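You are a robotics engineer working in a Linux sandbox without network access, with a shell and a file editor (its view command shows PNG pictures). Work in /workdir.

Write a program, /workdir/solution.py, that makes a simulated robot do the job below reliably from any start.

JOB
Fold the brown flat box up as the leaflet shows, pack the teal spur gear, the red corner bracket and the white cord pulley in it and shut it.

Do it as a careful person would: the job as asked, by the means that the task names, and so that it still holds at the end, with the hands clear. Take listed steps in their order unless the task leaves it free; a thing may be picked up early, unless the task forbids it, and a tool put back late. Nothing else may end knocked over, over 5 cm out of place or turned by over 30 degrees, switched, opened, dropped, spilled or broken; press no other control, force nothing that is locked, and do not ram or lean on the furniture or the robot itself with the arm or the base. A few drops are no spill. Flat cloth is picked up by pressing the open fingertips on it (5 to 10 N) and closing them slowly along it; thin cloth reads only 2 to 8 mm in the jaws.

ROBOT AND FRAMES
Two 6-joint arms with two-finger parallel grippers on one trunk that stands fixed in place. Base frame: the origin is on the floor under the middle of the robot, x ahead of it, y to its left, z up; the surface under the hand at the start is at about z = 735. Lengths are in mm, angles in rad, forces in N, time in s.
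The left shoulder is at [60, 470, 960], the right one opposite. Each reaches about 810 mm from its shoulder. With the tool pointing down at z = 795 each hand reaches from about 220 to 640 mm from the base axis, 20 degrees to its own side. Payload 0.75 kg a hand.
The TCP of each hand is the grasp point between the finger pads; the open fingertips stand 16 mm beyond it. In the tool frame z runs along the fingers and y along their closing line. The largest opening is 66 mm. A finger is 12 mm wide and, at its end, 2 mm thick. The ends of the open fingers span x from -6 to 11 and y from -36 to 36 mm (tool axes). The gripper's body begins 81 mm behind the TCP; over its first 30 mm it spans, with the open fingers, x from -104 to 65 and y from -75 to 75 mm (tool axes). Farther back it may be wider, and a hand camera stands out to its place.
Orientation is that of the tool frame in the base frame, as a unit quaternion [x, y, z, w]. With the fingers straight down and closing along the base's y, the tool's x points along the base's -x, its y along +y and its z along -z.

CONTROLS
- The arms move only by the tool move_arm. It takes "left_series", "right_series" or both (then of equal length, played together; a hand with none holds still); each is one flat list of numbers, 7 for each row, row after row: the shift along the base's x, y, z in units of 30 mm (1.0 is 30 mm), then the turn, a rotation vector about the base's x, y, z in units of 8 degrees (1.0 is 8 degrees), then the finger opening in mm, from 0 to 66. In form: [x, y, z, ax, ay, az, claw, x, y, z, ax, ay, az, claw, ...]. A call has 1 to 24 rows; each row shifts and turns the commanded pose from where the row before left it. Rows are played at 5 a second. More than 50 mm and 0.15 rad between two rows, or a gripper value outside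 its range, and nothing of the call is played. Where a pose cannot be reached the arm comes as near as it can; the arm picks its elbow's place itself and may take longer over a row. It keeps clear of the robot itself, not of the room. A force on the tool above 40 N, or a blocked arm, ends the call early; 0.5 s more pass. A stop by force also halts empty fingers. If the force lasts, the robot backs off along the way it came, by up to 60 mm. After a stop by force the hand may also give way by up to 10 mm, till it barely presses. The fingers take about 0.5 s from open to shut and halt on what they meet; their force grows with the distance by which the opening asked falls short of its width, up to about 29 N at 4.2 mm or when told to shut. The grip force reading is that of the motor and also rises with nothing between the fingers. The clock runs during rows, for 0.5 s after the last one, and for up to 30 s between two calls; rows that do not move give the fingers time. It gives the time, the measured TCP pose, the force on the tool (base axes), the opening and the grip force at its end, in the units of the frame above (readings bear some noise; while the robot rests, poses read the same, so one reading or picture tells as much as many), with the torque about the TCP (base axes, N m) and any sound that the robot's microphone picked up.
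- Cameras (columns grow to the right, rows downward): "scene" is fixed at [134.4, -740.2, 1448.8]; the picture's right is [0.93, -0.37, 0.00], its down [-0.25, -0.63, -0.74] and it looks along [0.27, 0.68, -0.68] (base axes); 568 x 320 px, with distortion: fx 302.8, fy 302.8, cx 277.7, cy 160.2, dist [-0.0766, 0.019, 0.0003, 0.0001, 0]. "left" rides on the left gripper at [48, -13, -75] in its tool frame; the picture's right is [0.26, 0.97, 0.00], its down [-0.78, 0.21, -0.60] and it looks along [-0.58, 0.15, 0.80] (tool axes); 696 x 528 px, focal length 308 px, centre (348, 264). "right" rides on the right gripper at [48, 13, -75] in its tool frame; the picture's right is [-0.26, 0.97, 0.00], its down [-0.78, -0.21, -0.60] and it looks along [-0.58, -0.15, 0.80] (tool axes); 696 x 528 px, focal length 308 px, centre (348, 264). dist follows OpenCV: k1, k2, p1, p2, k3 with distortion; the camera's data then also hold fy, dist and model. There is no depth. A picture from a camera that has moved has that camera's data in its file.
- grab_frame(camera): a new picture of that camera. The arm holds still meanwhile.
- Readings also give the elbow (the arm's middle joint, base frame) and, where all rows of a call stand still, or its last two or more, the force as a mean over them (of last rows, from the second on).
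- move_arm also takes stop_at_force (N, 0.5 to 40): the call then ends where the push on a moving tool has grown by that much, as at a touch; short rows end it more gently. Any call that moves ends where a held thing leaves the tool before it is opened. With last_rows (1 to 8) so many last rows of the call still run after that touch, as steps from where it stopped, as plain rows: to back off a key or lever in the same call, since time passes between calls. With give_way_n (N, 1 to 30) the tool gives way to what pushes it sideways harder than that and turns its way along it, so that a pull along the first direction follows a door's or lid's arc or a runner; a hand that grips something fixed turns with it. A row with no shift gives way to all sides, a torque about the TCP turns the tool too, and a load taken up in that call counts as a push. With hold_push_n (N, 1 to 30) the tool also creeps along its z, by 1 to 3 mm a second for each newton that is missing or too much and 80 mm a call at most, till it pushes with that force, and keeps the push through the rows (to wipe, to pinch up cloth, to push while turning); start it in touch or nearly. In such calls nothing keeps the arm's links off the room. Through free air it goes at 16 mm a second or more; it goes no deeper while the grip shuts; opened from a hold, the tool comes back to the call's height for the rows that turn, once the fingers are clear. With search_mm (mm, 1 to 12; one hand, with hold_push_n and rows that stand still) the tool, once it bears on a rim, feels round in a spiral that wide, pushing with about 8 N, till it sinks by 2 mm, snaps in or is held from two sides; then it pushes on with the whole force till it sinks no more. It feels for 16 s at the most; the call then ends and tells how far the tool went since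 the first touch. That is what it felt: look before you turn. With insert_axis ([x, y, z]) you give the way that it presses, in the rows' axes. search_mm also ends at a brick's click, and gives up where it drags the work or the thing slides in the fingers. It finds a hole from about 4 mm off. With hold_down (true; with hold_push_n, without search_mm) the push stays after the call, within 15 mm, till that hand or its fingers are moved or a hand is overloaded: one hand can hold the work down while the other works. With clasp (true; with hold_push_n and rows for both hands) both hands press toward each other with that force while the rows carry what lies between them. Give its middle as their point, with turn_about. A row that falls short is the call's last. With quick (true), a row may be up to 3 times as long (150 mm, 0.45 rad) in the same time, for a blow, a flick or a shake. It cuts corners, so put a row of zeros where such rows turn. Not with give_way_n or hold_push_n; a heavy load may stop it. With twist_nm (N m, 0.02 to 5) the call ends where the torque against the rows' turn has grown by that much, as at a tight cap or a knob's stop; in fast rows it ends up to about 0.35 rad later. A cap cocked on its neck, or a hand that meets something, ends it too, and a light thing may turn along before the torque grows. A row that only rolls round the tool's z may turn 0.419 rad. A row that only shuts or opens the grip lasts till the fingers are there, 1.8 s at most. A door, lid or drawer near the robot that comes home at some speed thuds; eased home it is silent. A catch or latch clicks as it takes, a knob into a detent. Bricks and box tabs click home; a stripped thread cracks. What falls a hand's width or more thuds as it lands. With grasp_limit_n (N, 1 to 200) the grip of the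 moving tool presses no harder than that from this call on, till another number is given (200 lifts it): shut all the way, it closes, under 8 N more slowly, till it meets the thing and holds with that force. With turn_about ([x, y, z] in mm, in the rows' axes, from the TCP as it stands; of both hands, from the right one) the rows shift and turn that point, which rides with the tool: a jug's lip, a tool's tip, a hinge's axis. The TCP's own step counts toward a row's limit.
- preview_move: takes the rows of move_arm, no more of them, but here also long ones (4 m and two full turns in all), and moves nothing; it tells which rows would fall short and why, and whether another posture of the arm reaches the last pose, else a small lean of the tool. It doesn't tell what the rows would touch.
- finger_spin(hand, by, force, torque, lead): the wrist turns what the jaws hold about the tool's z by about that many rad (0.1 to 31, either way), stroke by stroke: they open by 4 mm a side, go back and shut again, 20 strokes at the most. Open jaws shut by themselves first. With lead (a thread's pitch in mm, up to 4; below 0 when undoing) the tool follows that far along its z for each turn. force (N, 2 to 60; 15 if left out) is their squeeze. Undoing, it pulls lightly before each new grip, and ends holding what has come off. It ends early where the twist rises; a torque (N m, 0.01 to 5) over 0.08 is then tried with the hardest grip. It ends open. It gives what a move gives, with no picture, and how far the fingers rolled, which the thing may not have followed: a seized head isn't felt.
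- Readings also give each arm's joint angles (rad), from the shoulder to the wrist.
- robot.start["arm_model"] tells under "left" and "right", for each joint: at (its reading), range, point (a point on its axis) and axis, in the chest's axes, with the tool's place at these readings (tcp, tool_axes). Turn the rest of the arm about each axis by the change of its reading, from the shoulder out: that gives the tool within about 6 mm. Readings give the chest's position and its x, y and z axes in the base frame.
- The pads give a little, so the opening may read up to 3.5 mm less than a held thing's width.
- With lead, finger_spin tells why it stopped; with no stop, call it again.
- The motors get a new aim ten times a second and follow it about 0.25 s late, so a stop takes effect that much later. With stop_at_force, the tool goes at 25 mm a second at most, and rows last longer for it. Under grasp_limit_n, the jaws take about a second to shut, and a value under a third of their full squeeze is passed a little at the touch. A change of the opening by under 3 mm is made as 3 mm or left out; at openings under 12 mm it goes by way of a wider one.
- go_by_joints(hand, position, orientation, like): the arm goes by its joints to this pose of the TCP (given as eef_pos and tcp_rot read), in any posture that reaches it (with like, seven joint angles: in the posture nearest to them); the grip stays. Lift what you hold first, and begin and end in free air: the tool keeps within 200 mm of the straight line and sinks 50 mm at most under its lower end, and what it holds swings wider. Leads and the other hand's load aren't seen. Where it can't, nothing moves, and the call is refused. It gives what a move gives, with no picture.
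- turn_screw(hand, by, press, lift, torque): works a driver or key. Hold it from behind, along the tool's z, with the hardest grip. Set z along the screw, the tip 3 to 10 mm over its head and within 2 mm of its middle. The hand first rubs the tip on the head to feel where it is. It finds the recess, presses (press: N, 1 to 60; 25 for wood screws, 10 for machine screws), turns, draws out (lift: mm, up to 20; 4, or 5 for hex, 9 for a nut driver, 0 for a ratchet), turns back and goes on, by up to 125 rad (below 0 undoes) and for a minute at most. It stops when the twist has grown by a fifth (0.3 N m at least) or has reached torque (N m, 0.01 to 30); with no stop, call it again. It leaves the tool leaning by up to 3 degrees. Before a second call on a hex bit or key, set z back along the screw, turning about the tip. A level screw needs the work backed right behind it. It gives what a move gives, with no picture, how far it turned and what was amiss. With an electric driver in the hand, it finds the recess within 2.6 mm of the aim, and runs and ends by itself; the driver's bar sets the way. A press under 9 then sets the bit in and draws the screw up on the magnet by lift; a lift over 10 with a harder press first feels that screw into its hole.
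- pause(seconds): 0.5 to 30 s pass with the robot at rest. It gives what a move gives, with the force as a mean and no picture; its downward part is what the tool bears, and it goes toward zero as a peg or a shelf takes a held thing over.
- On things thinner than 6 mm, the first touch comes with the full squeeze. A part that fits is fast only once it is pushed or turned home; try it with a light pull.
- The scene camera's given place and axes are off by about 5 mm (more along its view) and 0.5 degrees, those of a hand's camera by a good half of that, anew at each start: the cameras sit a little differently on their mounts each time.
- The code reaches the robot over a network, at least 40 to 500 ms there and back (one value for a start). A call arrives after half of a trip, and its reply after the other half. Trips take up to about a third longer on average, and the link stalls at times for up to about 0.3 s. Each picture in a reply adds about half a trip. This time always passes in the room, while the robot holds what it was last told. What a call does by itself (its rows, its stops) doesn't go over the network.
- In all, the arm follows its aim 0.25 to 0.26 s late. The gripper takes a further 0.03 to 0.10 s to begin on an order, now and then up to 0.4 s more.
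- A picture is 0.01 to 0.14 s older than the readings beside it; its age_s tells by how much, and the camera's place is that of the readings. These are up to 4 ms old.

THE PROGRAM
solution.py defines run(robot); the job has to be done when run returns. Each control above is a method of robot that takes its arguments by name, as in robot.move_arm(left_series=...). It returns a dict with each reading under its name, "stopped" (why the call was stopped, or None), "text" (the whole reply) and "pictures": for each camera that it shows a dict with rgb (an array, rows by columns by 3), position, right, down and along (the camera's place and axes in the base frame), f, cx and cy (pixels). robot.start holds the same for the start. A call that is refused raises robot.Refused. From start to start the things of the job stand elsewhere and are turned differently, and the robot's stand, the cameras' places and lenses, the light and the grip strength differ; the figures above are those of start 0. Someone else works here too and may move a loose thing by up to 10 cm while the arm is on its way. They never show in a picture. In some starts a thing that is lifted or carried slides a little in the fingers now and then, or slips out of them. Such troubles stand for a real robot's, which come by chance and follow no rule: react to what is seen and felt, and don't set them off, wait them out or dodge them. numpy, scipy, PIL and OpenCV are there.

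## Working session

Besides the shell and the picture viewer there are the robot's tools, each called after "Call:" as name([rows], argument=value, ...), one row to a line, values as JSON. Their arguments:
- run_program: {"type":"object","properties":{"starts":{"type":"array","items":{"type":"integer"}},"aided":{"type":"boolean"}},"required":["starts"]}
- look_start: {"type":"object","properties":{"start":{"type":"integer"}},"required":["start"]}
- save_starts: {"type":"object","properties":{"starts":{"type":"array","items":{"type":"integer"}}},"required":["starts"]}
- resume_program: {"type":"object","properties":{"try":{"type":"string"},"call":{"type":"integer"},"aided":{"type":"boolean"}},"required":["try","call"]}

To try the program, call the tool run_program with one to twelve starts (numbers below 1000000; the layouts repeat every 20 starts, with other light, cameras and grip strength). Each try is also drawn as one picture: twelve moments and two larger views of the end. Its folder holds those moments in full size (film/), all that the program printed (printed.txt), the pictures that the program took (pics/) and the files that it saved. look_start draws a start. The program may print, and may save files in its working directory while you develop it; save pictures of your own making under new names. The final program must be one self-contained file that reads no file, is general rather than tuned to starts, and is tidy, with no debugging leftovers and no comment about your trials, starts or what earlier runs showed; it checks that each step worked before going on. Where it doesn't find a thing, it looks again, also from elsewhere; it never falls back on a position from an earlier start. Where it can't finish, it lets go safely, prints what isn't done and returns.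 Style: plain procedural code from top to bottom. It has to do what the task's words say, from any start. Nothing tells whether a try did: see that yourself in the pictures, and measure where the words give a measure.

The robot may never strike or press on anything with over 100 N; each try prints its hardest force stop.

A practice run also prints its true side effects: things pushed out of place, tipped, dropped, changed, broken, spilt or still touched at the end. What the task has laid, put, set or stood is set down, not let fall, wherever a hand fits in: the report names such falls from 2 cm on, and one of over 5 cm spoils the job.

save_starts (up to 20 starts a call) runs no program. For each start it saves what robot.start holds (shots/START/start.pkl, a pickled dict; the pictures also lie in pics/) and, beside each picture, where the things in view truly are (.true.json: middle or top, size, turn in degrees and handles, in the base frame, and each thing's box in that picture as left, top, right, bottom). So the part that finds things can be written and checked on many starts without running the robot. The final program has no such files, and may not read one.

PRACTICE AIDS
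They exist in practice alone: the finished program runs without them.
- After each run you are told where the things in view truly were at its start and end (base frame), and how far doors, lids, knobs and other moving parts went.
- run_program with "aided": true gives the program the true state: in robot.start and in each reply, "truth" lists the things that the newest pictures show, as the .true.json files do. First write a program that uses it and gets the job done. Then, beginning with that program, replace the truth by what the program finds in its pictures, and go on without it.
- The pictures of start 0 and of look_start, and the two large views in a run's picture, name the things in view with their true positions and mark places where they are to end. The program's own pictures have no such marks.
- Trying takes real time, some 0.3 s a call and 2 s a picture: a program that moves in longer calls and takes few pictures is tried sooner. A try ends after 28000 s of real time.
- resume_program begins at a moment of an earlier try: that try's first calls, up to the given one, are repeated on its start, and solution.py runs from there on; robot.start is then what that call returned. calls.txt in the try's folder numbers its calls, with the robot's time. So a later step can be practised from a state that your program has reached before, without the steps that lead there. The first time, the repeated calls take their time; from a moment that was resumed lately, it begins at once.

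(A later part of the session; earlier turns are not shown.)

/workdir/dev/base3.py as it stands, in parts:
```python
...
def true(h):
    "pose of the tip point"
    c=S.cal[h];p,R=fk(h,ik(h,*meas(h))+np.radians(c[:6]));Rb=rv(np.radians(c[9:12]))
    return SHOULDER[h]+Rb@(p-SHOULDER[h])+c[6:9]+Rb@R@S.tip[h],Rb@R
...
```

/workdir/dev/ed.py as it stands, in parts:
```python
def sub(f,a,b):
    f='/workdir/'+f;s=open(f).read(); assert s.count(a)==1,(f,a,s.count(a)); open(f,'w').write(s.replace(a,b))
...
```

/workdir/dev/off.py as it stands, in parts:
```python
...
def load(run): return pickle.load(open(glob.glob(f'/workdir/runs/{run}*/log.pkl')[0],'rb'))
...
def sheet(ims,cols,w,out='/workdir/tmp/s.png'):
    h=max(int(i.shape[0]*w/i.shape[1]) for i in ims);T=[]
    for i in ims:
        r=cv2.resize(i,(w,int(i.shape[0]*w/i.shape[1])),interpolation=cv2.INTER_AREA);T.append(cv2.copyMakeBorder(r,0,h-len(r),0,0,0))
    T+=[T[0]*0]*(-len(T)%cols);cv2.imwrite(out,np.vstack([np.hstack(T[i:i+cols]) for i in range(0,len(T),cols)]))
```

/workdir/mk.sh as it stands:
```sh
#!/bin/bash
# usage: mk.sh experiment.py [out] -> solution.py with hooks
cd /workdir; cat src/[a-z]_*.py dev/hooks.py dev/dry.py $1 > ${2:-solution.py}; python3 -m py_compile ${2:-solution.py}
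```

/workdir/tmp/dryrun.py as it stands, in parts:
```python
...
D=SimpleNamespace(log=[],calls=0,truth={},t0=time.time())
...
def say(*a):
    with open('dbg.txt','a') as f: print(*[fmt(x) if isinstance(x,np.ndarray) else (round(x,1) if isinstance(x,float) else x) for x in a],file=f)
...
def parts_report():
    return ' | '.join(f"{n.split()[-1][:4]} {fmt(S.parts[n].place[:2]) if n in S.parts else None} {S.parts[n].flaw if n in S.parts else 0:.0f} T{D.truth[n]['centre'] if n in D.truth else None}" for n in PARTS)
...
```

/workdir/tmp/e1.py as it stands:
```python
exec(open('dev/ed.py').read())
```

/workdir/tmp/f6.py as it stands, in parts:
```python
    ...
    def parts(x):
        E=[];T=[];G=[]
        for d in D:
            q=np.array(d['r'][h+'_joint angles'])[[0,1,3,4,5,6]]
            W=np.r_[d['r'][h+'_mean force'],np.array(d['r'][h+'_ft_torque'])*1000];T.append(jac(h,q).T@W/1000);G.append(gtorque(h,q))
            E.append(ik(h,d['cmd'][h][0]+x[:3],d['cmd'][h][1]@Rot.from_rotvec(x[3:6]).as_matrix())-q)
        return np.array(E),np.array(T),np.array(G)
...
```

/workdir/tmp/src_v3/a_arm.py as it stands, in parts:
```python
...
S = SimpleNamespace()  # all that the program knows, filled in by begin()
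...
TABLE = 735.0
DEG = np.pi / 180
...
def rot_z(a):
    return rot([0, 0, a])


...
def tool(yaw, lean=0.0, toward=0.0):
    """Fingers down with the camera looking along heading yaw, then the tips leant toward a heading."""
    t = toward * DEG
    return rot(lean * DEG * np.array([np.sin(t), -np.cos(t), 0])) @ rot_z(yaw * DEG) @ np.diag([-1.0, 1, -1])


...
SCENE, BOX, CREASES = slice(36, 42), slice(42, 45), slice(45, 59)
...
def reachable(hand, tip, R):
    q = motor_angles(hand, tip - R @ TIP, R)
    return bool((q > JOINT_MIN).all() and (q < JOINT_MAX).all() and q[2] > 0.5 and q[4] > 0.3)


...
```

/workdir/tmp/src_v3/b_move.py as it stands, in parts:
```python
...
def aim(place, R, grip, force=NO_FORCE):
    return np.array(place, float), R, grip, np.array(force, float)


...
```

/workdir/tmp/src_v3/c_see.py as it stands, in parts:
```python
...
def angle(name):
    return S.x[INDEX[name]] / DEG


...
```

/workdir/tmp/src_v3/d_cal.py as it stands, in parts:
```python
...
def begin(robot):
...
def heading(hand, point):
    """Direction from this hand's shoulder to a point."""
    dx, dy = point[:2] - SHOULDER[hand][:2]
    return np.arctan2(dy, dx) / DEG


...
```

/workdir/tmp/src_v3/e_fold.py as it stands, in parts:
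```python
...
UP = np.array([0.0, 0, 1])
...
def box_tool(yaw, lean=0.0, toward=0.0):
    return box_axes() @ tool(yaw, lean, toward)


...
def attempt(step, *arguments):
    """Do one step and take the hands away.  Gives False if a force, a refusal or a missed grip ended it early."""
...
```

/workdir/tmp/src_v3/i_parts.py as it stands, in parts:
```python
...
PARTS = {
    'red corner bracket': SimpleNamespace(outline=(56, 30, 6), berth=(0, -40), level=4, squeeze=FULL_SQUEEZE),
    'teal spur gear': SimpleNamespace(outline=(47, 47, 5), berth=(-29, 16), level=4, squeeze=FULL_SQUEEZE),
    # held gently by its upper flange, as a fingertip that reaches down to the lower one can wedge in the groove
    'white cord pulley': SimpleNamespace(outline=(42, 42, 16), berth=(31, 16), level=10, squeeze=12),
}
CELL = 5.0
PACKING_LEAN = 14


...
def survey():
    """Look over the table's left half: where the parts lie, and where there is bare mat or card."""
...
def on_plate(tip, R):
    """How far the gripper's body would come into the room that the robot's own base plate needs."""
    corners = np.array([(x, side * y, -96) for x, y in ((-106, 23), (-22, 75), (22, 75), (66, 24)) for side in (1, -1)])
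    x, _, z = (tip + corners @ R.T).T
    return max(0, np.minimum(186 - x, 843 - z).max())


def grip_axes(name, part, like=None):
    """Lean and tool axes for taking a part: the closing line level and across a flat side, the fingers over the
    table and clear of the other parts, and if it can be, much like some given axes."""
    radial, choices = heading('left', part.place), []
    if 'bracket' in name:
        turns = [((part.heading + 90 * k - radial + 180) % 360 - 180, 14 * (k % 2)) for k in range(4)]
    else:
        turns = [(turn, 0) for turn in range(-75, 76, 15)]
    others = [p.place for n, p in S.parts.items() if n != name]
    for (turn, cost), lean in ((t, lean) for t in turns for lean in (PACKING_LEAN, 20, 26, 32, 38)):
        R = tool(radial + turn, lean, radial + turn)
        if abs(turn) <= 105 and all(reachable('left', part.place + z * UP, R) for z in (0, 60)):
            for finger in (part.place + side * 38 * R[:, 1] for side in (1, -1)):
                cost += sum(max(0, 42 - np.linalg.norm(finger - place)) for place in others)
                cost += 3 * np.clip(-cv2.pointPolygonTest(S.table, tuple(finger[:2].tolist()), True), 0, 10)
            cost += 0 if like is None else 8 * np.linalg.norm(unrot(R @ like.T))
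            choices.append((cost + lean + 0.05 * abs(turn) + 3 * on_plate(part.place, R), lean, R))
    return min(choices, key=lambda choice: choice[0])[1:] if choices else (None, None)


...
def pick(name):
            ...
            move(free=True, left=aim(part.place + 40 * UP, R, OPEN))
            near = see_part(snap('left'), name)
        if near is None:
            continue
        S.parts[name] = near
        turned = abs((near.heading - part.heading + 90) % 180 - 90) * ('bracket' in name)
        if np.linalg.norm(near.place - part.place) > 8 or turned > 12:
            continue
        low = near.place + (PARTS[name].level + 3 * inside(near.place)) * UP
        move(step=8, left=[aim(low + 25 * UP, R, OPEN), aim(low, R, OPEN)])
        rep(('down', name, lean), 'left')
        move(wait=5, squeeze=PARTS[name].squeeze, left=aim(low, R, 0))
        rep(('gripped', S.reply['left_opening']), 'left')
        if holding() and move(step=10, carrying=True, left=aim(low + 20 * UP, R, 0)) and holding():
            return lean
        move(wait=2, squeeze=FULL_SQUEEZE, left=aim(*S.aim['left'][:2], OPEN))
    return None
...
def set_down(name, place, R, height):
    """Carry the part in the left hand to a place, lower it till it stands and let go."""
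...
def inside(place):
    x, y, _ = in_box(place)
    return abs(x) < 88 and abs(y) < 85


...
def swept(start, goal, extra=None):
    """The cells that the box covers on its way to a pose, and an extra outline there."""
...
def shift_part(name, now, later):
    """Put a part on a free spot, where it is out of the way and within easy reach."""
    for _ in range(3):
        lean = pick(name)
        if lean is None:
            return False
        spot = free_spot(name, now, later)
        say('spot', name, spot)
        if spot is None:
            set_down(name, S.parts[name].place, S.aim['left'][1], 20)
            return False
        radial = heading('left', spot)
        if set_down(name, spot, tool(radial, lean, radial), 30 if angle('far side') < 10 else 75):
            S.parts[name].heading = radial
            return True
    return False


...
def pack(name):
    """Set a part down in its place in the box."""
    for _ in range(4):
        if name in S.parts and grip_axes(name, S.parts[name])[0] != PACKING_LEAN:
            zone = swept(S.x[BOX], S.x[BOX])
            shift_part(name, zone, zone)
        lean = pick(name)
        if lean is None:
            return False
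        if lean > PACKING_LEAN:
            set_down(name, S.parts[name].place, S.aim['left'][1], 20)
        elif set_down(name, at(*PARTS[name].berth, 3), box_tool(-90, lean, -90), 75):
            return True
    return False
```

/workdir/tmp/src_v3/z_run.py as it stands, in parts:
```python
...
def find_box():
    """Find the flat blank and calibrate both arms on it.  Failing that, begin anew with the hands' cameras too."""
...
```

Call:
resume_program(try="068_start230", call=369, aided=true)

```text
start 230: the program ran to its end; ended at 1053 s after 79 calls; force stops 0; side effects: none; picture: runs/069_start230/film.png
truly, at the start (base frame, mm): brown flat box middle [340.0, -31.0, 736.0], turned -168.0 degrees; teal spur gear middle [476.0, 249.0, 743.0], turned -40.0 degrees; brown flat box inside top [340.0, -33.0, 738.0], turned -168.0 degrees; red corner bracket middle [373.0, 292.0, 743.0], turned 169.0 degrees; white cord pulley middle [249.0, 208.0, 743.0], turned -43.0 degrees; brown flat box back wall middle [363.0, -142.0, 736.0], turned to -0.0 degrees (shut 90.0, open 0.0); brown flat box left side middle [455.0, -7.0, 736.0], turned to 0.0 degrees (shut 90.0, open 0.0); brown flat box right side middle [224.0, -56.0, 736.0], turned to 0.0 degrees (shut 90.0, open 0.0); brown flat box front wall middle [316.0, 79.0, 736.0], turned to -0.0 degrees (shut 90.0, open 0.0); brown flat box left back ear middle [479.0, -117.0, 736.0], turned to 0.0 degrees (shut 90.0, open 0.0); brown flat box right back ear middle [248.0, -166.0, 736.0], turned to 0.0 degrees (shut 90.0, open 0.0); brown flat box wall top middle [310.0, 109.0, 736.0], turned to -0.0 degrees (shut 90.0, open 0.0); brown flat box left front ear middle [432.0,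 103.0, 736.0], turned to -0.0 degrees (shut 90.0, open 0.0); brown flat box inner wall middle [304.0, 137.0, 736.0], turned to -0.0 degrees (shut 90.0, open 0.0); brown flat box right front ear middle [201.0, 54.0, 736.0], turned to -0.0 degrees (shut 90.0, open 0.0); brown flat box lid middle [386.0, -248.0, 736.0], turned to 0.0 degrees (shut 90.0, open 0.0)
truly, at the end (base frame, mm): brown flat box middle [374.0, -10.0, 736.0], turned 179.0 degrees; teal spur gear middle [476.0, 249.0, 743.0], turned -40.0 degrees; red corner bracket middle [316.0, 301.0, 743.0], turned 168.0 degrees; white cord pulley middle [249.0, 208.0, 743.0], turned -43.0 degrees; brown flat box lid flap middle [369.0, -231.0, 919.0], turned to 54.8 degrees (shut 90.0, open 0.0); brown flat box right lid wing middle [283.0, -172.0, 849.0], turned to 89.2 degrees (shut 90.0, open 0.0); brown flat box lid middle [370.0, -188.0, 833.0], turned to 15.1 degrees (shut 90.0, open 0.0); brown flat box wall top middle [377.0, 74.0, 790.0], turned to 87.5 degrees (shut 90.0, open 0.0); brown flat box front wall middle [377.0, 77.0, 763.0], turned to 89.5 degrees (shut 90.0, open 0.0); brown flat box inner wall middle [376.0, 70.0, 764.0], turned to 91.8 degrees (shut 90.0, open 0.0); brown flat box left lid wing middle [455.0, -176.0, 848.0], turned to 96.6 degrees (shut 90.0, open 0.0); brown flat box right back ear middle [310.0, -93.0, 763.0], turned to 86.6 degrees (shut 90.0, open 0.0); brown flat box back wall middle [372.0, -117.0, 753.0], turned to 37.2 degrees (shut 90.0, open 0.0); brown flat box right side middle [283.0, -7.0, 763.0], turned to 89.1 degrees (shut 90.0, open 0.0); brown flat box left back ear middle [435.0, -96.0, 763.0], turned to 86.9 degrees (shut 90.0, open 0.0); brown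 flat box left side middle [466.0, -12.0, 763.0], turned to 89.1 degrees (shut 90.0, open 0.0)
truly, parts that move: brown flat box back wall turns from 90 (shut) to 0 (open) degrees: -0 at the start, -1.7 to 84.4 on the way, 37.2 at the end; brown flat box left side turns from 90 (shut) to 0 (open) degrees: 0 at the start, 0 to 148.1 on the way, 89.1 at the end; brown flat box right side turns from 90 (shut) to 0 (open) degrees: 0 at the start, 0 to 146.8 on the way, 89.1 at the end; brown flat box front wall turns from 90 (shut) to 0 (open) degrees: -0 at the start, -0.1 to 90.5 on the way, 89.5 at the end; brown flat box left back ear turns from 90 (shut) to 0 (open) degrees: 0 at the start, -33.2 to 147.3 on the way, 86.9 at the end; brown flat box right back ear turns from 90 (shut) to 0 (open) degrees: 0 at the start, -27.9 to 146.7 on the way, 86.6 at the end; brown flat box wall top turns from 90 (shut) to 0 (open) degrees: -0 at the start, -0.2 to 87.6 on the way, 87.5 at the end; brown flat box left front ear turns from 90 (shut) to 0 (open) degrees: -0 at the start, -33.2 to 147.6 on the way, 89.6 at the end
```

```bash
cd /workdir && cut -c1-260 runs/069_start230/dbg.txt | sed 's/T\[[^]]*\]//' | head -60
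```

```text
look left True 72 E[372.6,-12.0,-1.4 FS85 NS84 FFE84 FBE88 NFE83 NBE87 FW90 WT90 IW90 BW36 L16 FW91 NW98 FL60] 
   mv 2 pos 371.6,290.9,791.5 F 2.3,-0.6,2.8 T [0.03, 0.08, 0.03] op 65.9 gf 0.2 q [0.407, 0.353, 0.0, 2.117, 0.349, 0.648, -1.618] [[373.0, 292.0, 743.0, 169.0, 0]]
   mv 6 pos 370.9,289.3,756.0 F 0.4,0.2,4.1 T [0.06, 0.13, 0.05] op 65.9 gf 0.1 q [0.41, 0.452, 0.0, 2.121, 0.407, 0.552, -1.684] [[373.0, 292.0, 743.0, 169.0, 0]]
('down', 'red corner bracket', 14) l -8.3,299.5,3.4 e 1.9,-0.5,0.6 F4 
  ! 9 stopped in row 10 (left hand): the held thing left the tool; the commanded pose is now the measured one stopped in row 10 (left hand): the held thing left the tool; the commanded pose is now the measured one
   mv 10 pos 370.4,288.2,756.7 F 0.8,-0.3,-1.1 T [0.05, -0.1, 0.09] op 4.9 gf 25.0 q [0.41, 0.452, 0.0, 2.117, 0.417, 0.559, -1.703] [[348.0, 295.0, 744.0, 168.0, 0]]
  take over left 5.6,-3.7,10.8
  take over right 3.4,2.1,4.9
   mv 3 pos 372.8,288.0,756.4 F -7.9,2.9,5.8 T [-0.11, -0.08, -0.08] op 4.9 gf 25.0 q [0.41, 0.456, 0.0, 2.11, 0.41, 0.559, -1.691] [[351.0, 295.0, 744.0, 169.0, 0]]
('gripped', 4.9) l -6.4,298.2,3.9 e -0.1,0.8,0.1 F10 
   mv 7 pos 372.9,287.8,756.6 F -0.5,-1.1,-0.8 T [0.03, -0.06, 0.11] op 65.9 gf 0.0 q [0.41, 0.456, 0.0, 2.11, 0.412, 0.559, -1.689] [[350.0, 295.0, 743.0, 169.0, 0]]
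   mv 2 pos 348.6,294.8,793.6 F 2.2,-0.5,4.1 T [0.02, 0.08, 0.05] op 65.9 gf 0.2 q [0.421, 0.298, 0.0, 2.206, 0.372, 0.613, -1.634] [[350.0, 295.0, 743.0, 169.0, 0]]
   mv 6 pos 346.8,290.3,755.5 F 1.2,-0.3,3.2 T [0.05, 0.12, 0.05] op 65.9 gf 0.1 q [0.435, 0.414, 0.0, 2.208, 0.447, 0.504, -1.707] [[350.0, 295.0, 743.0, 169.0, 0]]
('down', 'red corner bracket', 14) l -32.4,299.8,2.8 e 1.8,1.6,1.2 F3 
   mv 10 pos 346.3,289.4,755.2 F 0.6,1.6,5.0 T [0.06, 0.19, -0.08] op 55.1 gf 24.1 q [0.436, 0.415, 0.0, 2.208, 0.456, 0.503, -1.721] [[349.0, 294.0, 744.0, 168.0, 0]]
('gripped', 55.1) l -32.8,298.8,2.5 e 2.3,2.5,1.5 F5 
   mv 2 pos 346.6,290.0,776.1 F 3.8,-1.8,-5.3 T [0.0, -0.08, -0.05] op 55.1 gf 23.7 q [0.436, 0.351, 0.0, 2.208, 0.405, 0.562, -1.66] [[349.0, 294.0, 764.0, 169.0, 0]]
picked 14
   mv 4 pos 347.4,289.3,770.4 F 0.7,0.3,3.2 T [0.01, 0.09, -0.1] op 55.1 gf 23.7 q [0.436, 0.368, 0.0, 2.208, 0.421, 0.539, -1.682] [[350.0, 294.0, 759.0, 168.0, 0]]
   mv 5 pos 346.0,290.1,755.4 F 1.2,-1.9,4.7 T [0.07, 0.13, 0.04] op 55.1 gf 23.6 q [0.436, 0.414, 0.0, 2.21, 0.45, 0.503, -1.719] [[349.0, 295.0, 744.0, 168.0, 0]]
('set', 'red corner bracket', True, 55.1) l -33.1,299.5,2.7 e 2.6,1.8,1.3 F5 
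   mv 7 pos 345.6,290.6,754.8 F 1.4,-0.4,0.9 T [-0.04, 0.11, -0.04] op 65.9 gf 0.1 q [0.436, 0.415, 0.0, 2.21, 0.449, 0.504, -1.717] [[348.0, 295.0, 743.0, 168.0, 0]]
   mv 5 pos 344.2,290.9,774.7 F 0.1,-0.7,-5.9 T [-0.02, -0.15, 0.0] op 65.9 gf 0.1 q [0.436, 0.354, 0.0, 2.21, 0.407, 0.567, -1.667] [[348.0, 295.0, 743.0, 168.0, 0]]
released red corner bracket -0.8,-0.9 18.9 [348.0, 295.0, 743.0]
   mv 2 pos 345.6,291.5,792.0 F 2.0,-2.3,4.0 T [0.04, 0.08, 0.02] op 65.9 gf 0.1 q [0.431, 0.302, 0.0, 2.206, 0.38, 0.614, -1.646] [[348.0, 295.0, 743.0, 168.0, 0]]
   mv 6 pos 346.2,291.8,755.5 F -0.5,0.0,4.4 T [0.02, 0.11, 0.04] op 65.9 gf 0.0 q [0.431, 0.414, 0.0, 2.21, 0.449, 0.51, -1.721] [[348.0, 295.0, 743.0, 168.0, 0]]
('down', 'red corner bracket', 14) l -33.1,301.2,2.8 e 1.3,-0.3,1.2 F4 
   mv 10 pos 346.6,292.0,755.1 F 0.0,1.1,5.2 T [0.0, 0.17, -0.04] op 55.1 gf 24.4 q [0.431, 0.414, 0.0, 2.21, 0.447, 0.504, -1.723] [[349.0, 295.0, 743.0, 168.0, 0]]
('gripped', 55.1) l -32.6,301.5,2.4 e 0.8,-0.6,1.6 F5 
   mv 2 pos 345.2,292.5,775.5 F 0.9,0.0,-5.1 T [-0.07, -0.1, -0.02] op 55.1 gf 24.2 q [0.433, 0.351, 0.0, 2.21, 0.398, 0.567, -1.662] [[348.0, 295.0, 764.0, 168.0, 0]]
picked 14
   mv 4 pos 346.6,291.4,770.1 F 0.3,0.9,2.2 T [0.0, -0.08, 0.14] op 55.1 gf 24.2 q [0.433, 0.367, 0.0, 2.211, 0.419, 0.545, -1.684] [[349.0, 294.0, 758.0, 168.0, 0]]
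   mv 5 pos 345.4,292.1,755.6 F -0.3,0.3,6.6 T [0.08, 0.05, 0.04] op 55.1 gf 24.3 q [0.433, 0.412, 0.0, 2.211, 0.449, 0.508, -1.721] [[348.0, 295.0, 744.0, 168.0, 0]]
('set', 'red corner bracket', True, 55.1) l -33.9,301.5,3.0 e 2.1,-0.6,1.0 F7 
   mv 7 pos 345.6,292.3,755.4 F 0.8,-0.3,2.1 T [-0.01, 0.13, -0.03] op 65.9 gf 0.0 q [0.433, 0.414, 0.0, 2.211, 0.447, 0.506, -1.726] [[348.0, 295.0, 743.0, 168.0, 0]]
   mv 5 pos 345.7,291.8,777.0 F 1.8,-1.1,-5.6 T [-0.02, -0.11, -0.03] op 65.9 gf 0.0 q [0.433, 0.346, 0.0, 2.211, 0.403, 0.567, -1.672] [[348.0, 295.0, 743.0, 168.0, 0]]
released red corner bracket -0.6,-0.9 16.5 [348.0, 295.0, 743.0]
   mv 2 pos 345.4,292.5,793.1 F 1.8,-2.4,3.3 T [0.02, 0.08, 0.05] op 65.9 gf 0.0 q [0.431, 0.297, 0.0, 2.208, 0.37, 0.614, -1.637] [[348.0, 295.0, 743.0, 168.0, 0]]
   mv 6 pos 345.0,291.6,755.8 F -0.9,-0.2,3.5 T [0.05, 0.14, 0.02] op 65.9 gf 0.0 q [0.431, 0.412, 0.0, 2.21, 0.45, 0.515, -1.733] [[348.0, 295.0, 743.0, 168.0, 0]]
('down', 'red corner bracket', 14) l -34.3,300.9,3.2 e 1.9,0.1,0.8 F4 
   mv 10 pos 345.1,291.7,755.6 F -2.4,1.7,4.2 T [-0.1, -0.05, -0.06] op 55.1 gf 24.3 q [0.431, 0.414, 0.0, 2.21, 0.447, 0.513, -1.733] [[348.0, 295.0, 744.0, 167.0, 0]]
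('gripped', 55.1) l -34.2,301.0,3.0 e 1.8,0.0,1.0 F5 
  ! 44 stopped in row 2 (left hand): the held thing left the tool; the commanded pose is now the measured one stopped in row 2 (left hand): the held thing left the tool; the commanded pose is now the measured one
   mv 2 pos 345.6,290.9,774.5 F 3.3,-1.7,0.2 T [0.06, 0.1, 0.03] op 0.0 gf 19.5 q [0.431, 0.354, 0.0, 2.208, 0.415, 0.565, -1.691] [[327.0, 298.0, 743.0, 168.0, 0]]
  take over left 6.6,-4.3,11.3
  take over right 3.3,2.0,5.1
   mv 7 pos 345.9,290.7,774.5 F 1.5,-1.9,0.5 T [0.04, 0.13, 0.03] op 65.9 gf 0.0 q [0.431, 0.354, 0.0, 2.21, 0.417, 0.562, -1.693] [[327.0, 298.0, 743.0, 168.0, 0]]
   mv 2 pos 326.1,297.2,792.8 F 1.8,-0.3,3.4 T [0.03, 0.13, 0.04] op 65.9 gf 0.0 q [0.447, 0.255, 0.0, 2.286, 0.386, 0.576, -1.648] [[327.0, 298.0, 743.0, 168.0, 0]]
   mv 6 pos 323.0,296.3,755.4 F 1.4,-0.3,3.4 T [0.04, 0.12, 0.03] op 65.9 gf 0.0 q [0.452, 0.374, 0.0, 2.297, 0.482, 0.461, -1.751] [[327.0, 298.0, 743.0, 168.0, 0]]
('down', 'red corner bracket', 14) l -56.3,305.1,2.6 e 2.6,-0.6,1.4 F4 
   mv 10 pos 322.3,295.9,754.8 F 1.0,0.0,4.3 T [-0.1, -0.03, -0.08] op 55.1 gf 24.1 q [0.454, 0.375, 0.0, 2.297, 0.485, 0.463, -1.761] [[325.0, 298.0, 744.0, 167.0, 0]]
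('gripped', 55.1) l -57.0,304.6,2.0 e 3.3,-0.1,2.0 F4 
   mv 2 pos 321.8,296.4,775.8 F 2.1,-1.3,-6.5 T [-0.02, -0.12, -0.03] op 55.1 gf 24.6 q [0.454, 0.305, 0.0, 2.297, 0.424, 0.527, -1.695] [[324.0, 298.0, 765.0, 167.0, 0]]
picked 14
   mv 4 pos 321.9,295.1,769.7 F -0.1,-1.0,3.7 T [0.02, 0.09, 0.0] op 55.1 gf 23.9 q [0.454, 0.326, 0.0, 2.297, 0.454, 0.506, -1.726] [[324.0, 297.0, 758.0, 167.0, 0]]
   mv 5 pos 321.0,297.2,755.2 F -3.8,0.9,8.2 T [0.08, -0.03, 0.09] op 55.1 gf 24.4 q [0.45, 0.374, 0.0, 2.297, 0.483, 0.471, -1.763] [[323.0, 299.0, 744.0, 167.0, 0]]
('set', 'red corner bracket', True, 55.1) l -58.5,305.8,2.5 e 4.8,-1.3,1.5 F9 
   mv 7 pos 323.0,297.3,754.0 F -2.0,1.3,3.3 T [0.02, -0.02, -0.05] op 65.9 gf 0.1 q [0.45, 0.377, 0.0, 2.297, 0.482, 0.459, -1.761] [[325.0, 299.0, 743.0, 167.0, 0]]
   mv 5 pos 321.8,297.4,773.8 F -0.3,0.8,-5.4 T [-0.04, -0.13, -0.03] op 65.9 gf 0.0 q [0.45, 0.312, 0.0, 2.295, 0.428, 0.527, -1.695] [[325.0, 299.0, 743.0, 167.0, 0]]
released red corner bracket -1.3,-0.2 18.9 [325.0, 299.0, 743.0]
```

```bash
cd /workdir && python3 - <<'E'
exec(open('dev/off.py').read())
ims=[]
for run in ['068_start230','068_start224','068_start231','068_start237','068_start229','068_start226']:
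    L=load(run);best=None
    for e in L:
        if e['name']!='left': continue
        r,g,b=np.moveaxis(e['pic']['rgb'].astype(float),2,0);m=(r>2*g)&(r>40)&(b>.8*g)
        m=cv2.morphologyEx(m.astype(np.uint8),cv2.MORPH_OPEN,np.ones((3,3)))
        if best is None or m.sum()>best[0]: best=(m.sum(),e,m)
    _,e,m=best;ys,xs=np.nonzero(m);cx,cy=int(np.median(xs)),int(np.median(ys))
    im=cv2.getRectSubPix(np.ascontiguousarray(e['pic']['rgb'][...,::-1]),(240,200),(cx,cy))
    ims.append(np.clip(im*1.6,0,255).astype(np.uint8))
    st=e['S'];print(run,e['call'],'table hull y max',st['table'][:,0,1].max() if 'table' in st else None)
sheet(ims,3,480)
E
grep -h "gripped" runs/06[478]_start*/dbg.txt | awk '{print $2}' | tr -d ')' | sort -n | awk '{printf "%d\n",$1}' | uniq -c
```

```text
068_start230 458 table hull y max 395.0
068_start224 438 table hull y max 295.0
068_start231 419 table hull y max 300.0
068_start237 204 table hull y max 255.0
068_start229 148 table hull y max 300.0
068_start226 64 table hull y max 255.0
     40 29
     37 40
     19 41
     57 45
      4 54
     14 55
```

View /workdir/tmp/s.png

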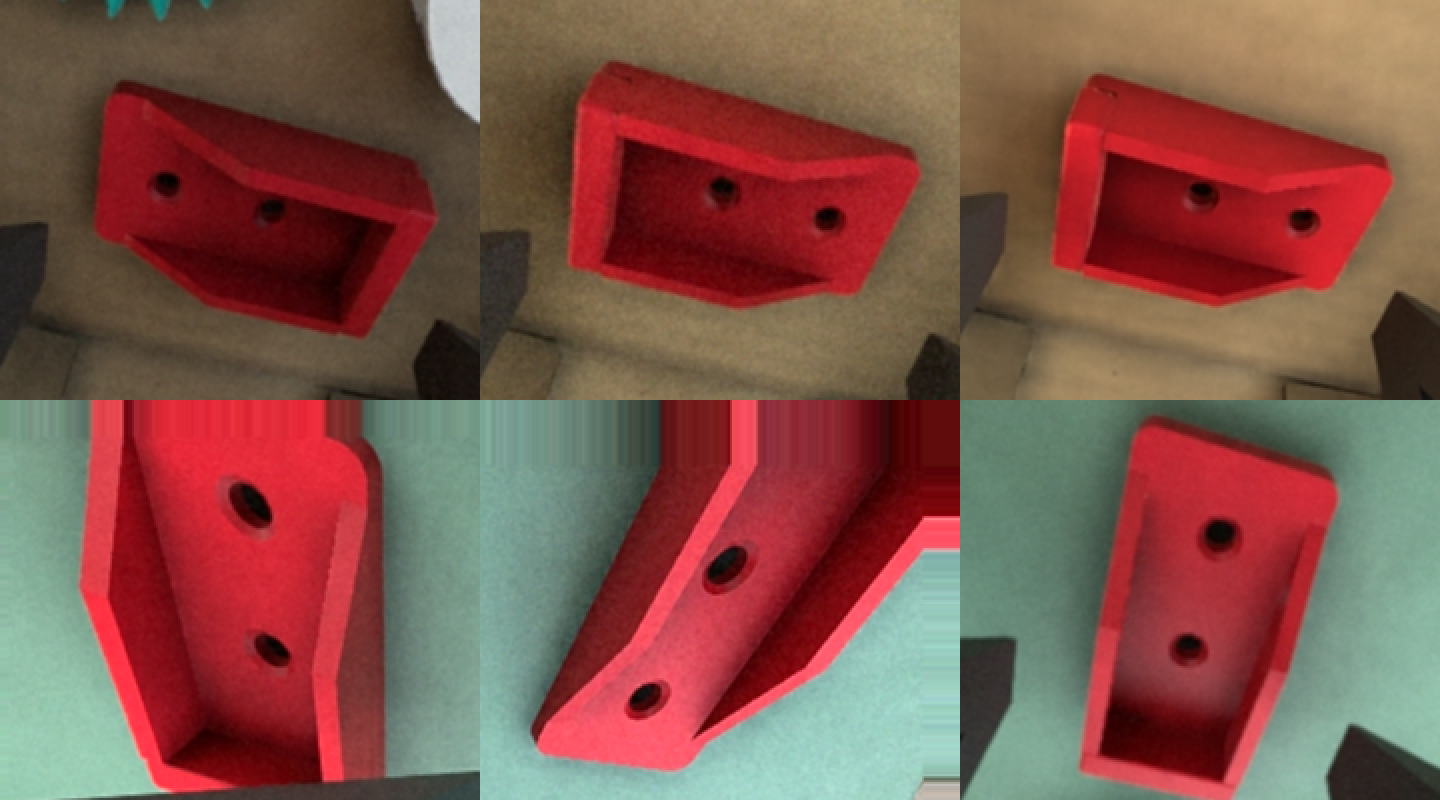

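```bash
cd /workdir && grep -n "def reachable" -A12 src/*.py | cut -d- -f3- | cut -c1-170; grep -n "def go_to" -A32 src/*.py | cut -d- -f3- | cut -c1-170;  grep -n "def tool(" -A8 src/*.py | cut -d- -f3- | cut -c1-170; python3 - <<'E'
import json,glob,numpy as np
for s in range(20):
    T={}
    for f in glob.glob(f'/workdir/shots/{s}/pics/*.true.json')+glob.glob(f'/workdir/shots/{s}/*.true.json'):
        d=json.load(open(f));d=d if isinstance(d,list) else d.get('things',d)
        for t in d:
            if isinstance(t,dict) and 'centre' in t: T[t['name']]=t
    out=[]
    for n in ('red corner bracket','teal spur gear','white cord pulley'):
        t=T.get(n)
        if t:
            c=np.array(t['centre'][:2])-[60,470];rad=np.degrees(np.arctan2(c[1],c[0]))
            out.append(f"{n.split()[-1][:4]} ({t['centre'][0]:.0f},{t['centre'][1]:.0f}) r{np.linalg.norm(c):.0f}"+(f" turn {(t['yaw']-rad+90)%180-90:.0f}" if 'brack' in n else ''))
    print(s,' | '.join(out))
E
```

```text
src/a_arm.py:113:def reachable(hand, tip, R):
    q = motor_angles(hand, tip - R @ TIP, R)
    return bool((q > JOINT_MIN).all() and (q < JOINT_MAX).all() and q[2] > 0.5 and q[4] > 0.3)


def read_pose(hand):
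    return np.array(S.reply[hand + '_eef_pos']), Rotation.from_quat(S.reply[hand + '_tcp_rot']).as_matrix()


def read_angles(hand):
    return inverse(hand, *read_pose(hand))


src/e_fold.py:22:def go_to(hand, target, height=130, carrying=False):
    """Travel to an aim through free air, no lower than this height, turning the way that the wrist can."""
    steer(hand, TIP)
    place, R, grip, _ = S.aim[hand]
    z = max(TABLE + height, min(place[2], target[0][2]))
    first, last = np.array([*place[:2], max(z, place[2])]), np.array([*target[0][:2], max(z, target[0][2])])
    q0, q1 = joints_at(hand, first, R), joints_at(hand, last, target[1])
    half_way = aim((first + last) / 2, true_tool(hand, (q0 + q1) / 2, S.x)[1], target[2])
    path = [aim(first, R, grip), half_way, aim(last, *target[1:3]), target]
    return move(free=True, carrying=carrying, **{hand: path})


def headroom():
    """The height at which a hand passes over the box as it is folded now."""
    return max(130, placed(S.x, EDGE, EDGE_PANEL)[:, 2].max() - TABLE + 55)


def withdraw(*hands):
    for hand in hands:
        if S.aim[hand][3].any():
            move(**{hand: aim(*S.aim[hand][:3])})
        if np.linalg.norm(S.aim[hand][0] - parked(hand)[0]) > 1:
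            go_to(hand, parked(hand), headroom() if hand == 'right' else 130)


def hold(hand, x, y, R, force=PRESS, z=3):
    """Press the card down with the shut fingertips."""
    low = z + 5.3 * abs(R[2, 0]) + 2 * abs(R[2, 1])
    go_to(hand, aim(at(x, y, low + 12), R, 0))
    move(step=4, **{hand: [aim(at(x, y, low), R, 0), aim(at(x, y, low), R, 0, -force * UP)]})


def work(hand, holder, path, **options):
src/a_arm.py:86:def tool(yaw, lean=0.0, toward=0.0):
    """Fingers down with the camera looking along heading yaw, then the tips leant toward a heading."""
    t = toward * DEG
    return rot(lean * DEG * np.array([np.sin(t), -np.cos(t), 0])) @ rot_z(yaw * DEG) @ np.diag([-1.0, 1, -1])


# The estimate S.x (covariance S.P) holds for each arm its joints' zero errors, its base's shift and
# turn and its camera's shift and turn; then the scene camera's, the box's pose and its creases' angles.
ARM = {'left': slice(0, 18), 'right': slice(18, 36)}
0 brac (398,203) r431 turn 44 | gear (566,233) r559 | pull (473,208) r489
1 brac (526,231) r524 turn -7 | gear (349,333) r320 | pull (376,248) r386
2 brac (464,91) r554 turn -62 | gear (376,187) r424 | pull (568,148) r601
3 brac (501,269) r485 turn 62 | gear (310,184) r380 | pull (514,100) r586
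4 brac (306,21) r512 turn 80 | gear (355,204) r397 | pull (537,82) r615
5 gear (458,176) r495 | pull (593,210) r593
6 brac (332,23) r523 turn 31 | gear (446,144) r505 | pull (577,158) r604
7 brac (435,132) r505 turn -55 | gear (629,121) r668 | pull (323,256) r339
8 brac (291,161) r386 turn -13 | gear (295,-21) r544 | pull (663,177) r670
9 brac (381,215) r410 turn 68 | gear (264,234) r312 | pull (456,172) r496
10 brac (373,292) r360 turn 19 | gear (476,249) r471 | pull (249,208) r323
11 brac (310,229) r347 turn -18 | gear (484,189) r509 | pull (400,186) r443
12 brac (608,279) r580 turn 4 | gear (505,209) r516 | pull (377,234) r395
13 brac (404,273) r396 turn -19 | gear (417,180) r460 | pull (273,159) r377
14 brac (461,141) r519 turn 57 | gear (551,82) r626 | pull (349,231) r375
15 brac (540,184) r559 turn 47 | gear (342,183) r402 | pull (416,157) r474
16 brac (612,173) r627 turn 22 | gear (466,289) r445 | pull (297,248) r325
17 brac (257,184) r347 turn 11 | gear (469,140) r526 | pull (305,79) r461
18 brac (297,-15) r540 turn -21 | gear (441,99) r532 | pull (309,160) r398
19 brac (352,127) r450 turn 62 | gear (422,232) r433 | pull (448,118) r524
```

```bash
cd /workdir && python3 - <<'E'
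exec(open('dev/off.py').read())
s,t=pickle.load(open('runs/068_start230/cp_s7.pkl','rb'));vars(S).update(s)
print('reach  | feasible leans per turn -90..90 step 15 (best one)')
for r in range(300,700,25):
    p=np.array([60+r*np.cos(-.7),470+r*np.sin(-.7),TABLE]);rad=heading('left',p);row=[]
    for turn in range(-105,106,15):
        ok=[l for l in (14,7,20,0,26,32,38) if all(reachable('left',p+z*UP,tool(rad+turn,l,rad+turn)) for z in (0,60))]
        row.append(f'{ok[0]:3d}' if ok else '  -')
    print(r,' '.join(row))
E
```

```text
reach  | feasible leans per turn -90..90 step 15 (best one)
300  14  14  14  14   7   7   0   0   0   7   7  14  14  14  14
325  14  14  14  14  14   7   7   7   7   7  14  14  14  14  14
350  14  14  14  14  14   7   7   7   7   7  14  14  14  14  14
375  14  14  14  14  14  14   7   7   7  14  14  14  14  14  14
400  14  14  14  14  14  14  14  14  14  14  14  14  14  14  14
425  14  14  14  14  14  14  14  14  14  14  14  14  14  14  14
450  14  14  14  14  14  14  14  14  14  14  14  14  14  14  14
475  14  14  14  14  14  14  14  14  14  14  14  14  14  14  14
500  14  14  14  14  14  14  14  14  14  14  14  14  14  14  14
525  14  14  14  14  14  14  14  14  14  14  14  14  14  14  14
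550  14  14  14  14  14  14  14  14  14  14  14  14  14  14  14
575  14  14  14  14  14  14  14  14  14  14  14  14  14  14  14
600   -   -  14  14  14  14  14  14  14  14  14  14  14   -   -
625   -   -   -  26  14  14  14  14  14  14  14  26   -   -   -
650   -   -   -   -  26  20  20  20  20  20  26   -   -   -   -
675   -   -   -   -   -  32  26  26  26  32   -   -   -   -   -
```

```bash
cd /workdir && cat dev/ed.py && python3 - <<'E'
exec(open('dev/ed.py').read())
import glob
f=glob.glob('src/i_*.py')[0]
s=open(f).read()
def rep1(a,b):
    global s
    assert s.count(a)==1,(a,s.count(a)); s=s.replace(a,b)
rep1("berth=(0, -40), level=4,","berth=(0, -40), level=7,")
rep1('''    """Lean and tool axes for taking a part: the closing line level and across a flat side, the fingers over the
    table and clear of the other parts, and if it can be, much like some given axes."""
    radial, choices = heading('left', part.place), []
    if 'bracket' in name:
        turns = [((part.heading + 90 * k - radial + 180) % 360 - 180, 14 * (k % 2)) for k in range(4)]
    else:
        turns = [(turn, 0) for turn in range(-75, 76, 15)]
    others = [p.place for n, p in S.parts.items() if n != name]
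    for (turn, cost), lean in ((t, lean) for t in turns for lean in (PACKING_LEAN, 20, 26, 32, 38)):
        R = tool(radial + turn, lean, radial + turn)
        if abs(turn) <= 105 and all(reachable('left', part.place + z * UP, R) for z in (0, 60)):
            for finger''','''    """Lean and tool axes for taking a part: the closing line level, the fingers over the table and clear of the
    other parts, and if it can be, much like some given axes.  The bracket is taken across its ribs; the weak grip
    from end to end is a last resort for shifting it, and so goes only with a lean that is too great for packing."""
    radial, choices = heading('left', part.place), []
    if 'bracket' in name:
        turns = [(part.heading + 90 * k - radial + 180) % 360 - 180 for k in range(4)]
    else:
        turns = range(-75, 76, 15)
    others = [p.place for n, p in S.parts.items() if n != name]
    for turn, lean in ((turn, lean) for turn in turns for lean in (0, 7, 14, 20, 26, 32, 38)):
        R = tool(radial + turn, lean, radial + turn)
        if (abs(turn) <= 105 and (lean > PACKING_LEAN or not end_to_end(name, part, R))
                and all(reachable('left', part.place + z * UP, R) for z in (0, 60))):
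            cost = abs(lean - PACKING_LEAN) + 0.05 * abs(turn) + 45 * end_to_end(name, part, R)
            for finger''')
rep1("choices.append((cost + lean + 0.05 * abs(turn) + 3 * on_plate(part.place, R), lean, R))","choices.append((cost + 5 * on_plate(part.place + PARTS[name].level * UP, R), lean, R))")
rep1('''def grip_axes(''','''def end_to_end(name, part, R):
    return 'bracket' in name and abs(R[:, 1] @ rot_z(part.heading * DEG)[:, 0]) > 0.7


def grip_axes(''')
rep1("low = near.place + (PARTS[name].level + 3 * inside(near.place)) * UP","low = near.place + (PARTS[name].level + 3 * inside(near.place) - 5 * end_to_end(name, near, R)) * UP")
rep1('''        if name in S.parts and grip_axes(name, S.parts[name])[0] != PACKING_LEAN:''','''        if name in S.parts and (grip_axes(name, S.parts[name])[0] or 0) > PACKING_LEAN:''')
rep1("box_tool(-90, lean, -90), 75)","box_tool(-90, PACKING_LEAN, -90), 75)")
open(f,'w').write(s)
E
python3 - <<'E'
import os;os.chdir('/workdir')
exec(open('dev/off.py').read())
import json
s,t=pickle.load(open('runs/068_start230/cp_s7.pkl','rb'));vars(S).update(s)
for k in range(20):
    d=sorted(glob.glob(f'runs/06[478]_start*/cp_s1.pkl'))
    d=[p for p in d if int(p.split('start')[1].split('/')[0])%20==k]
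    if not d: print(k,'none');continue
    L=pickle.load(open(d[-1].replace('cp_s1','log'),'rb'))
    e=next(e for e in L if len(e['S'].get('parts',{}))==3 and 'table' in e['S'])
    vars(S).update(e['S']);out=[]
    for n,p in S.parts.items():
        lean,R=grip_axes(n,p)
        yaw=np.degrees(np.arctan2(-R[1,0],-R[0,0]))
        out.append(f"{n.split()[-1][:4]} lean {lean} turn {(yaw-heading('left',p.place)+180)%360-180:.0f} {'END' if end_to_end(n,p,R) else ''} pl{on_plate(p.place+PARTS[n].level*UP,R):.0f}")
    print(k,' | '.join(sorted(out)))
E
```

```text
def sub(f,a,b):
    f='/workdir/'+f;s=open(f).read(); assert s.count(a)==1,(f,a,s.count(a)); open(f,'w').write(s.replace(a,b))
def between(f,a,b,new):
    f='/workdir/'+f;s=open(f).read();i=s.index(a);j=s.index(b,i) if b else len(s);open(f,'w').write(s[:i]+new+s[j:])
0 brac lean 14 turn 45  pl0 | gear lean 14 turn 0  pl0 | pull lean 14 turn 0  pl0
1 brac lean 14 turn -7  pl0 | gear lean 14 turn -45  pl0 | pull lean 14 turn -15  pl0
2 brac lean 14 turn -61  pl0 | gear lean 14 turn 0  pl0 | pull lean 14 turn 0  pl0
3 brac lean 14 turn 61  pl0 | gear lean 14 turn 0  pl0 | pull lean 14 turn 0  pl0
4 brac lean 14 turn 80  pl0 | gear lean 14 turn -30  pl0 | pull lean 14 turn 0  pl0
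5 brac lean 14 turn 46  pl1 | gear lean 14 turn 0  pl0 | pull lean 14 turn 0  pl0
6 brac lean 14 turn 30  pl0 | gear lean 14 turn 0  pl0 | pull lean 14 turn 0  pl0
7 brac lean 14 turn -55  pl0 | gear lean 26 turn 0  pl0 | pull lean 14 turn -45  pl0
8 brac lean 7 turn -13  pl0 | gear lean 14 turn 0  pl0 | pull lean 26 turn 0  pl0
9 brac lean 14 turn 69  pl0 | gear lean 14 turn -45  pl0 | pull lean 14 turn 0  pl0
10 brac lean 7 turn 19  pl0 | gear lean 14 turn 0  pl0 | pull lean 14 turn -60  pl0
11 brac lean 7 turn -18  pl0 | gear lean 14 turn 0  pl0 | pull lean 14 turn 0  pl0
12 brac lean 14 turn 5  pl0 | gear lean 14 turn 0  pl0 | pull lean 14 turn 0  pl0
13 brac lean 14 turn -18  pl0 | gear lean 14 turn 0  pl0 | pull lean 7 turn 30  pl0
14 brac lean 14 turn 57  pl0 | gear lean 14 turn 0  pl0 | pull lean 14 turn -30  pl0
15 brac lean 14 turn 46  pl0 | gear lean 14 turn -15  pl0 | pull lean 14 turn 0  pl0
16 brac lean 14 turn 22  pl0 | gear lean 14 turn 0  pl0 | pull lean 14 turn -60  pl0
17 brac lean 0 turn 11  pl0 | gear lean 14 turn 0  pl0 | pull lean 14 turn 0  pl0
18 brac lean 14 turn -21  pl0 | gear lean 14 turn 0  pl0 | pull lean 14 turn 0  pl0
19 brac lean 14 turn 35  pl0 | gear lean 14 turn -15  pl0 | pull lean 14 turn 0  pl0
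```

```bash
cd /workdir && python3 - <<'E'
exec(open('dev/ed.py').read())
import glob
f=glob.glob('src/i_*.py')[0]
sub(f,"PACKING_LEAN = 14\n","LEANS = (0, 7, 14, 20, 26, 32, 38)\nPACKING_LEAN = 14\n")
sub(f,"for lean in (0, 7, 14, 20, 26, 32, 38)):","for lean in LEANS):")
sub(f,'''        radial = heading('left', spot)
        if set_down(name, spot, tool(radial, lean, radial), 30 if angle('far side') < 10 else 75):
            S.parts[name].heading = radial
            return True
''','''        weak = end_to_end(name, S.parts[name], S.aim['left'][1])
        yaw = heading('left', spot) + 40 * weak
        axes = [tool(yaw, other, yaw) for other in sorted(LEANS, key=lambda other: abs(other - lean))]
        R = next((R for R in axes if reachable('left', spot, R)), axes[0])
        if set_down(name, spot, R, 30 if angle('far side') < 10 else 75):
            S.parts[name].heading = yaw + 90 * weak
            return True
''')
E
cat > dev/x21.py <<'E'
def main(robot):
    begin(robot);D.verbose=False
    find_box();survey();say(parts_report())
    zone=swept(S.x[BOX],S.x[BOX])
    for name in ['red corner bracket']*3+['white cord pulley','teal spur gear']:
        say('-- shift',name,attempt(shift_part,name,zone,zone),parts_report(),D.truth[name]['tilt'])
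        survey()
E
./mk.sh dev/x21.py; sed -n '/^def attempt/,/^def /p' src/e_fold.py | head -24
```

```text
def attempt(step, *arguments):
    """Do one step and take the hands away.  Gives False if a force, a refusal or a missed grip ended it early."""
    finished = True
    try:
        step(*arguments)
    except (RuntimeError, S.robot.Refused) as trouble:
        say('TROUBLE', step.__name__, arguments, trouble, state())
        finished = False
        let_go()
    withdraw('right', 'left')
    return finished


def bring_box(goal, hand):
```

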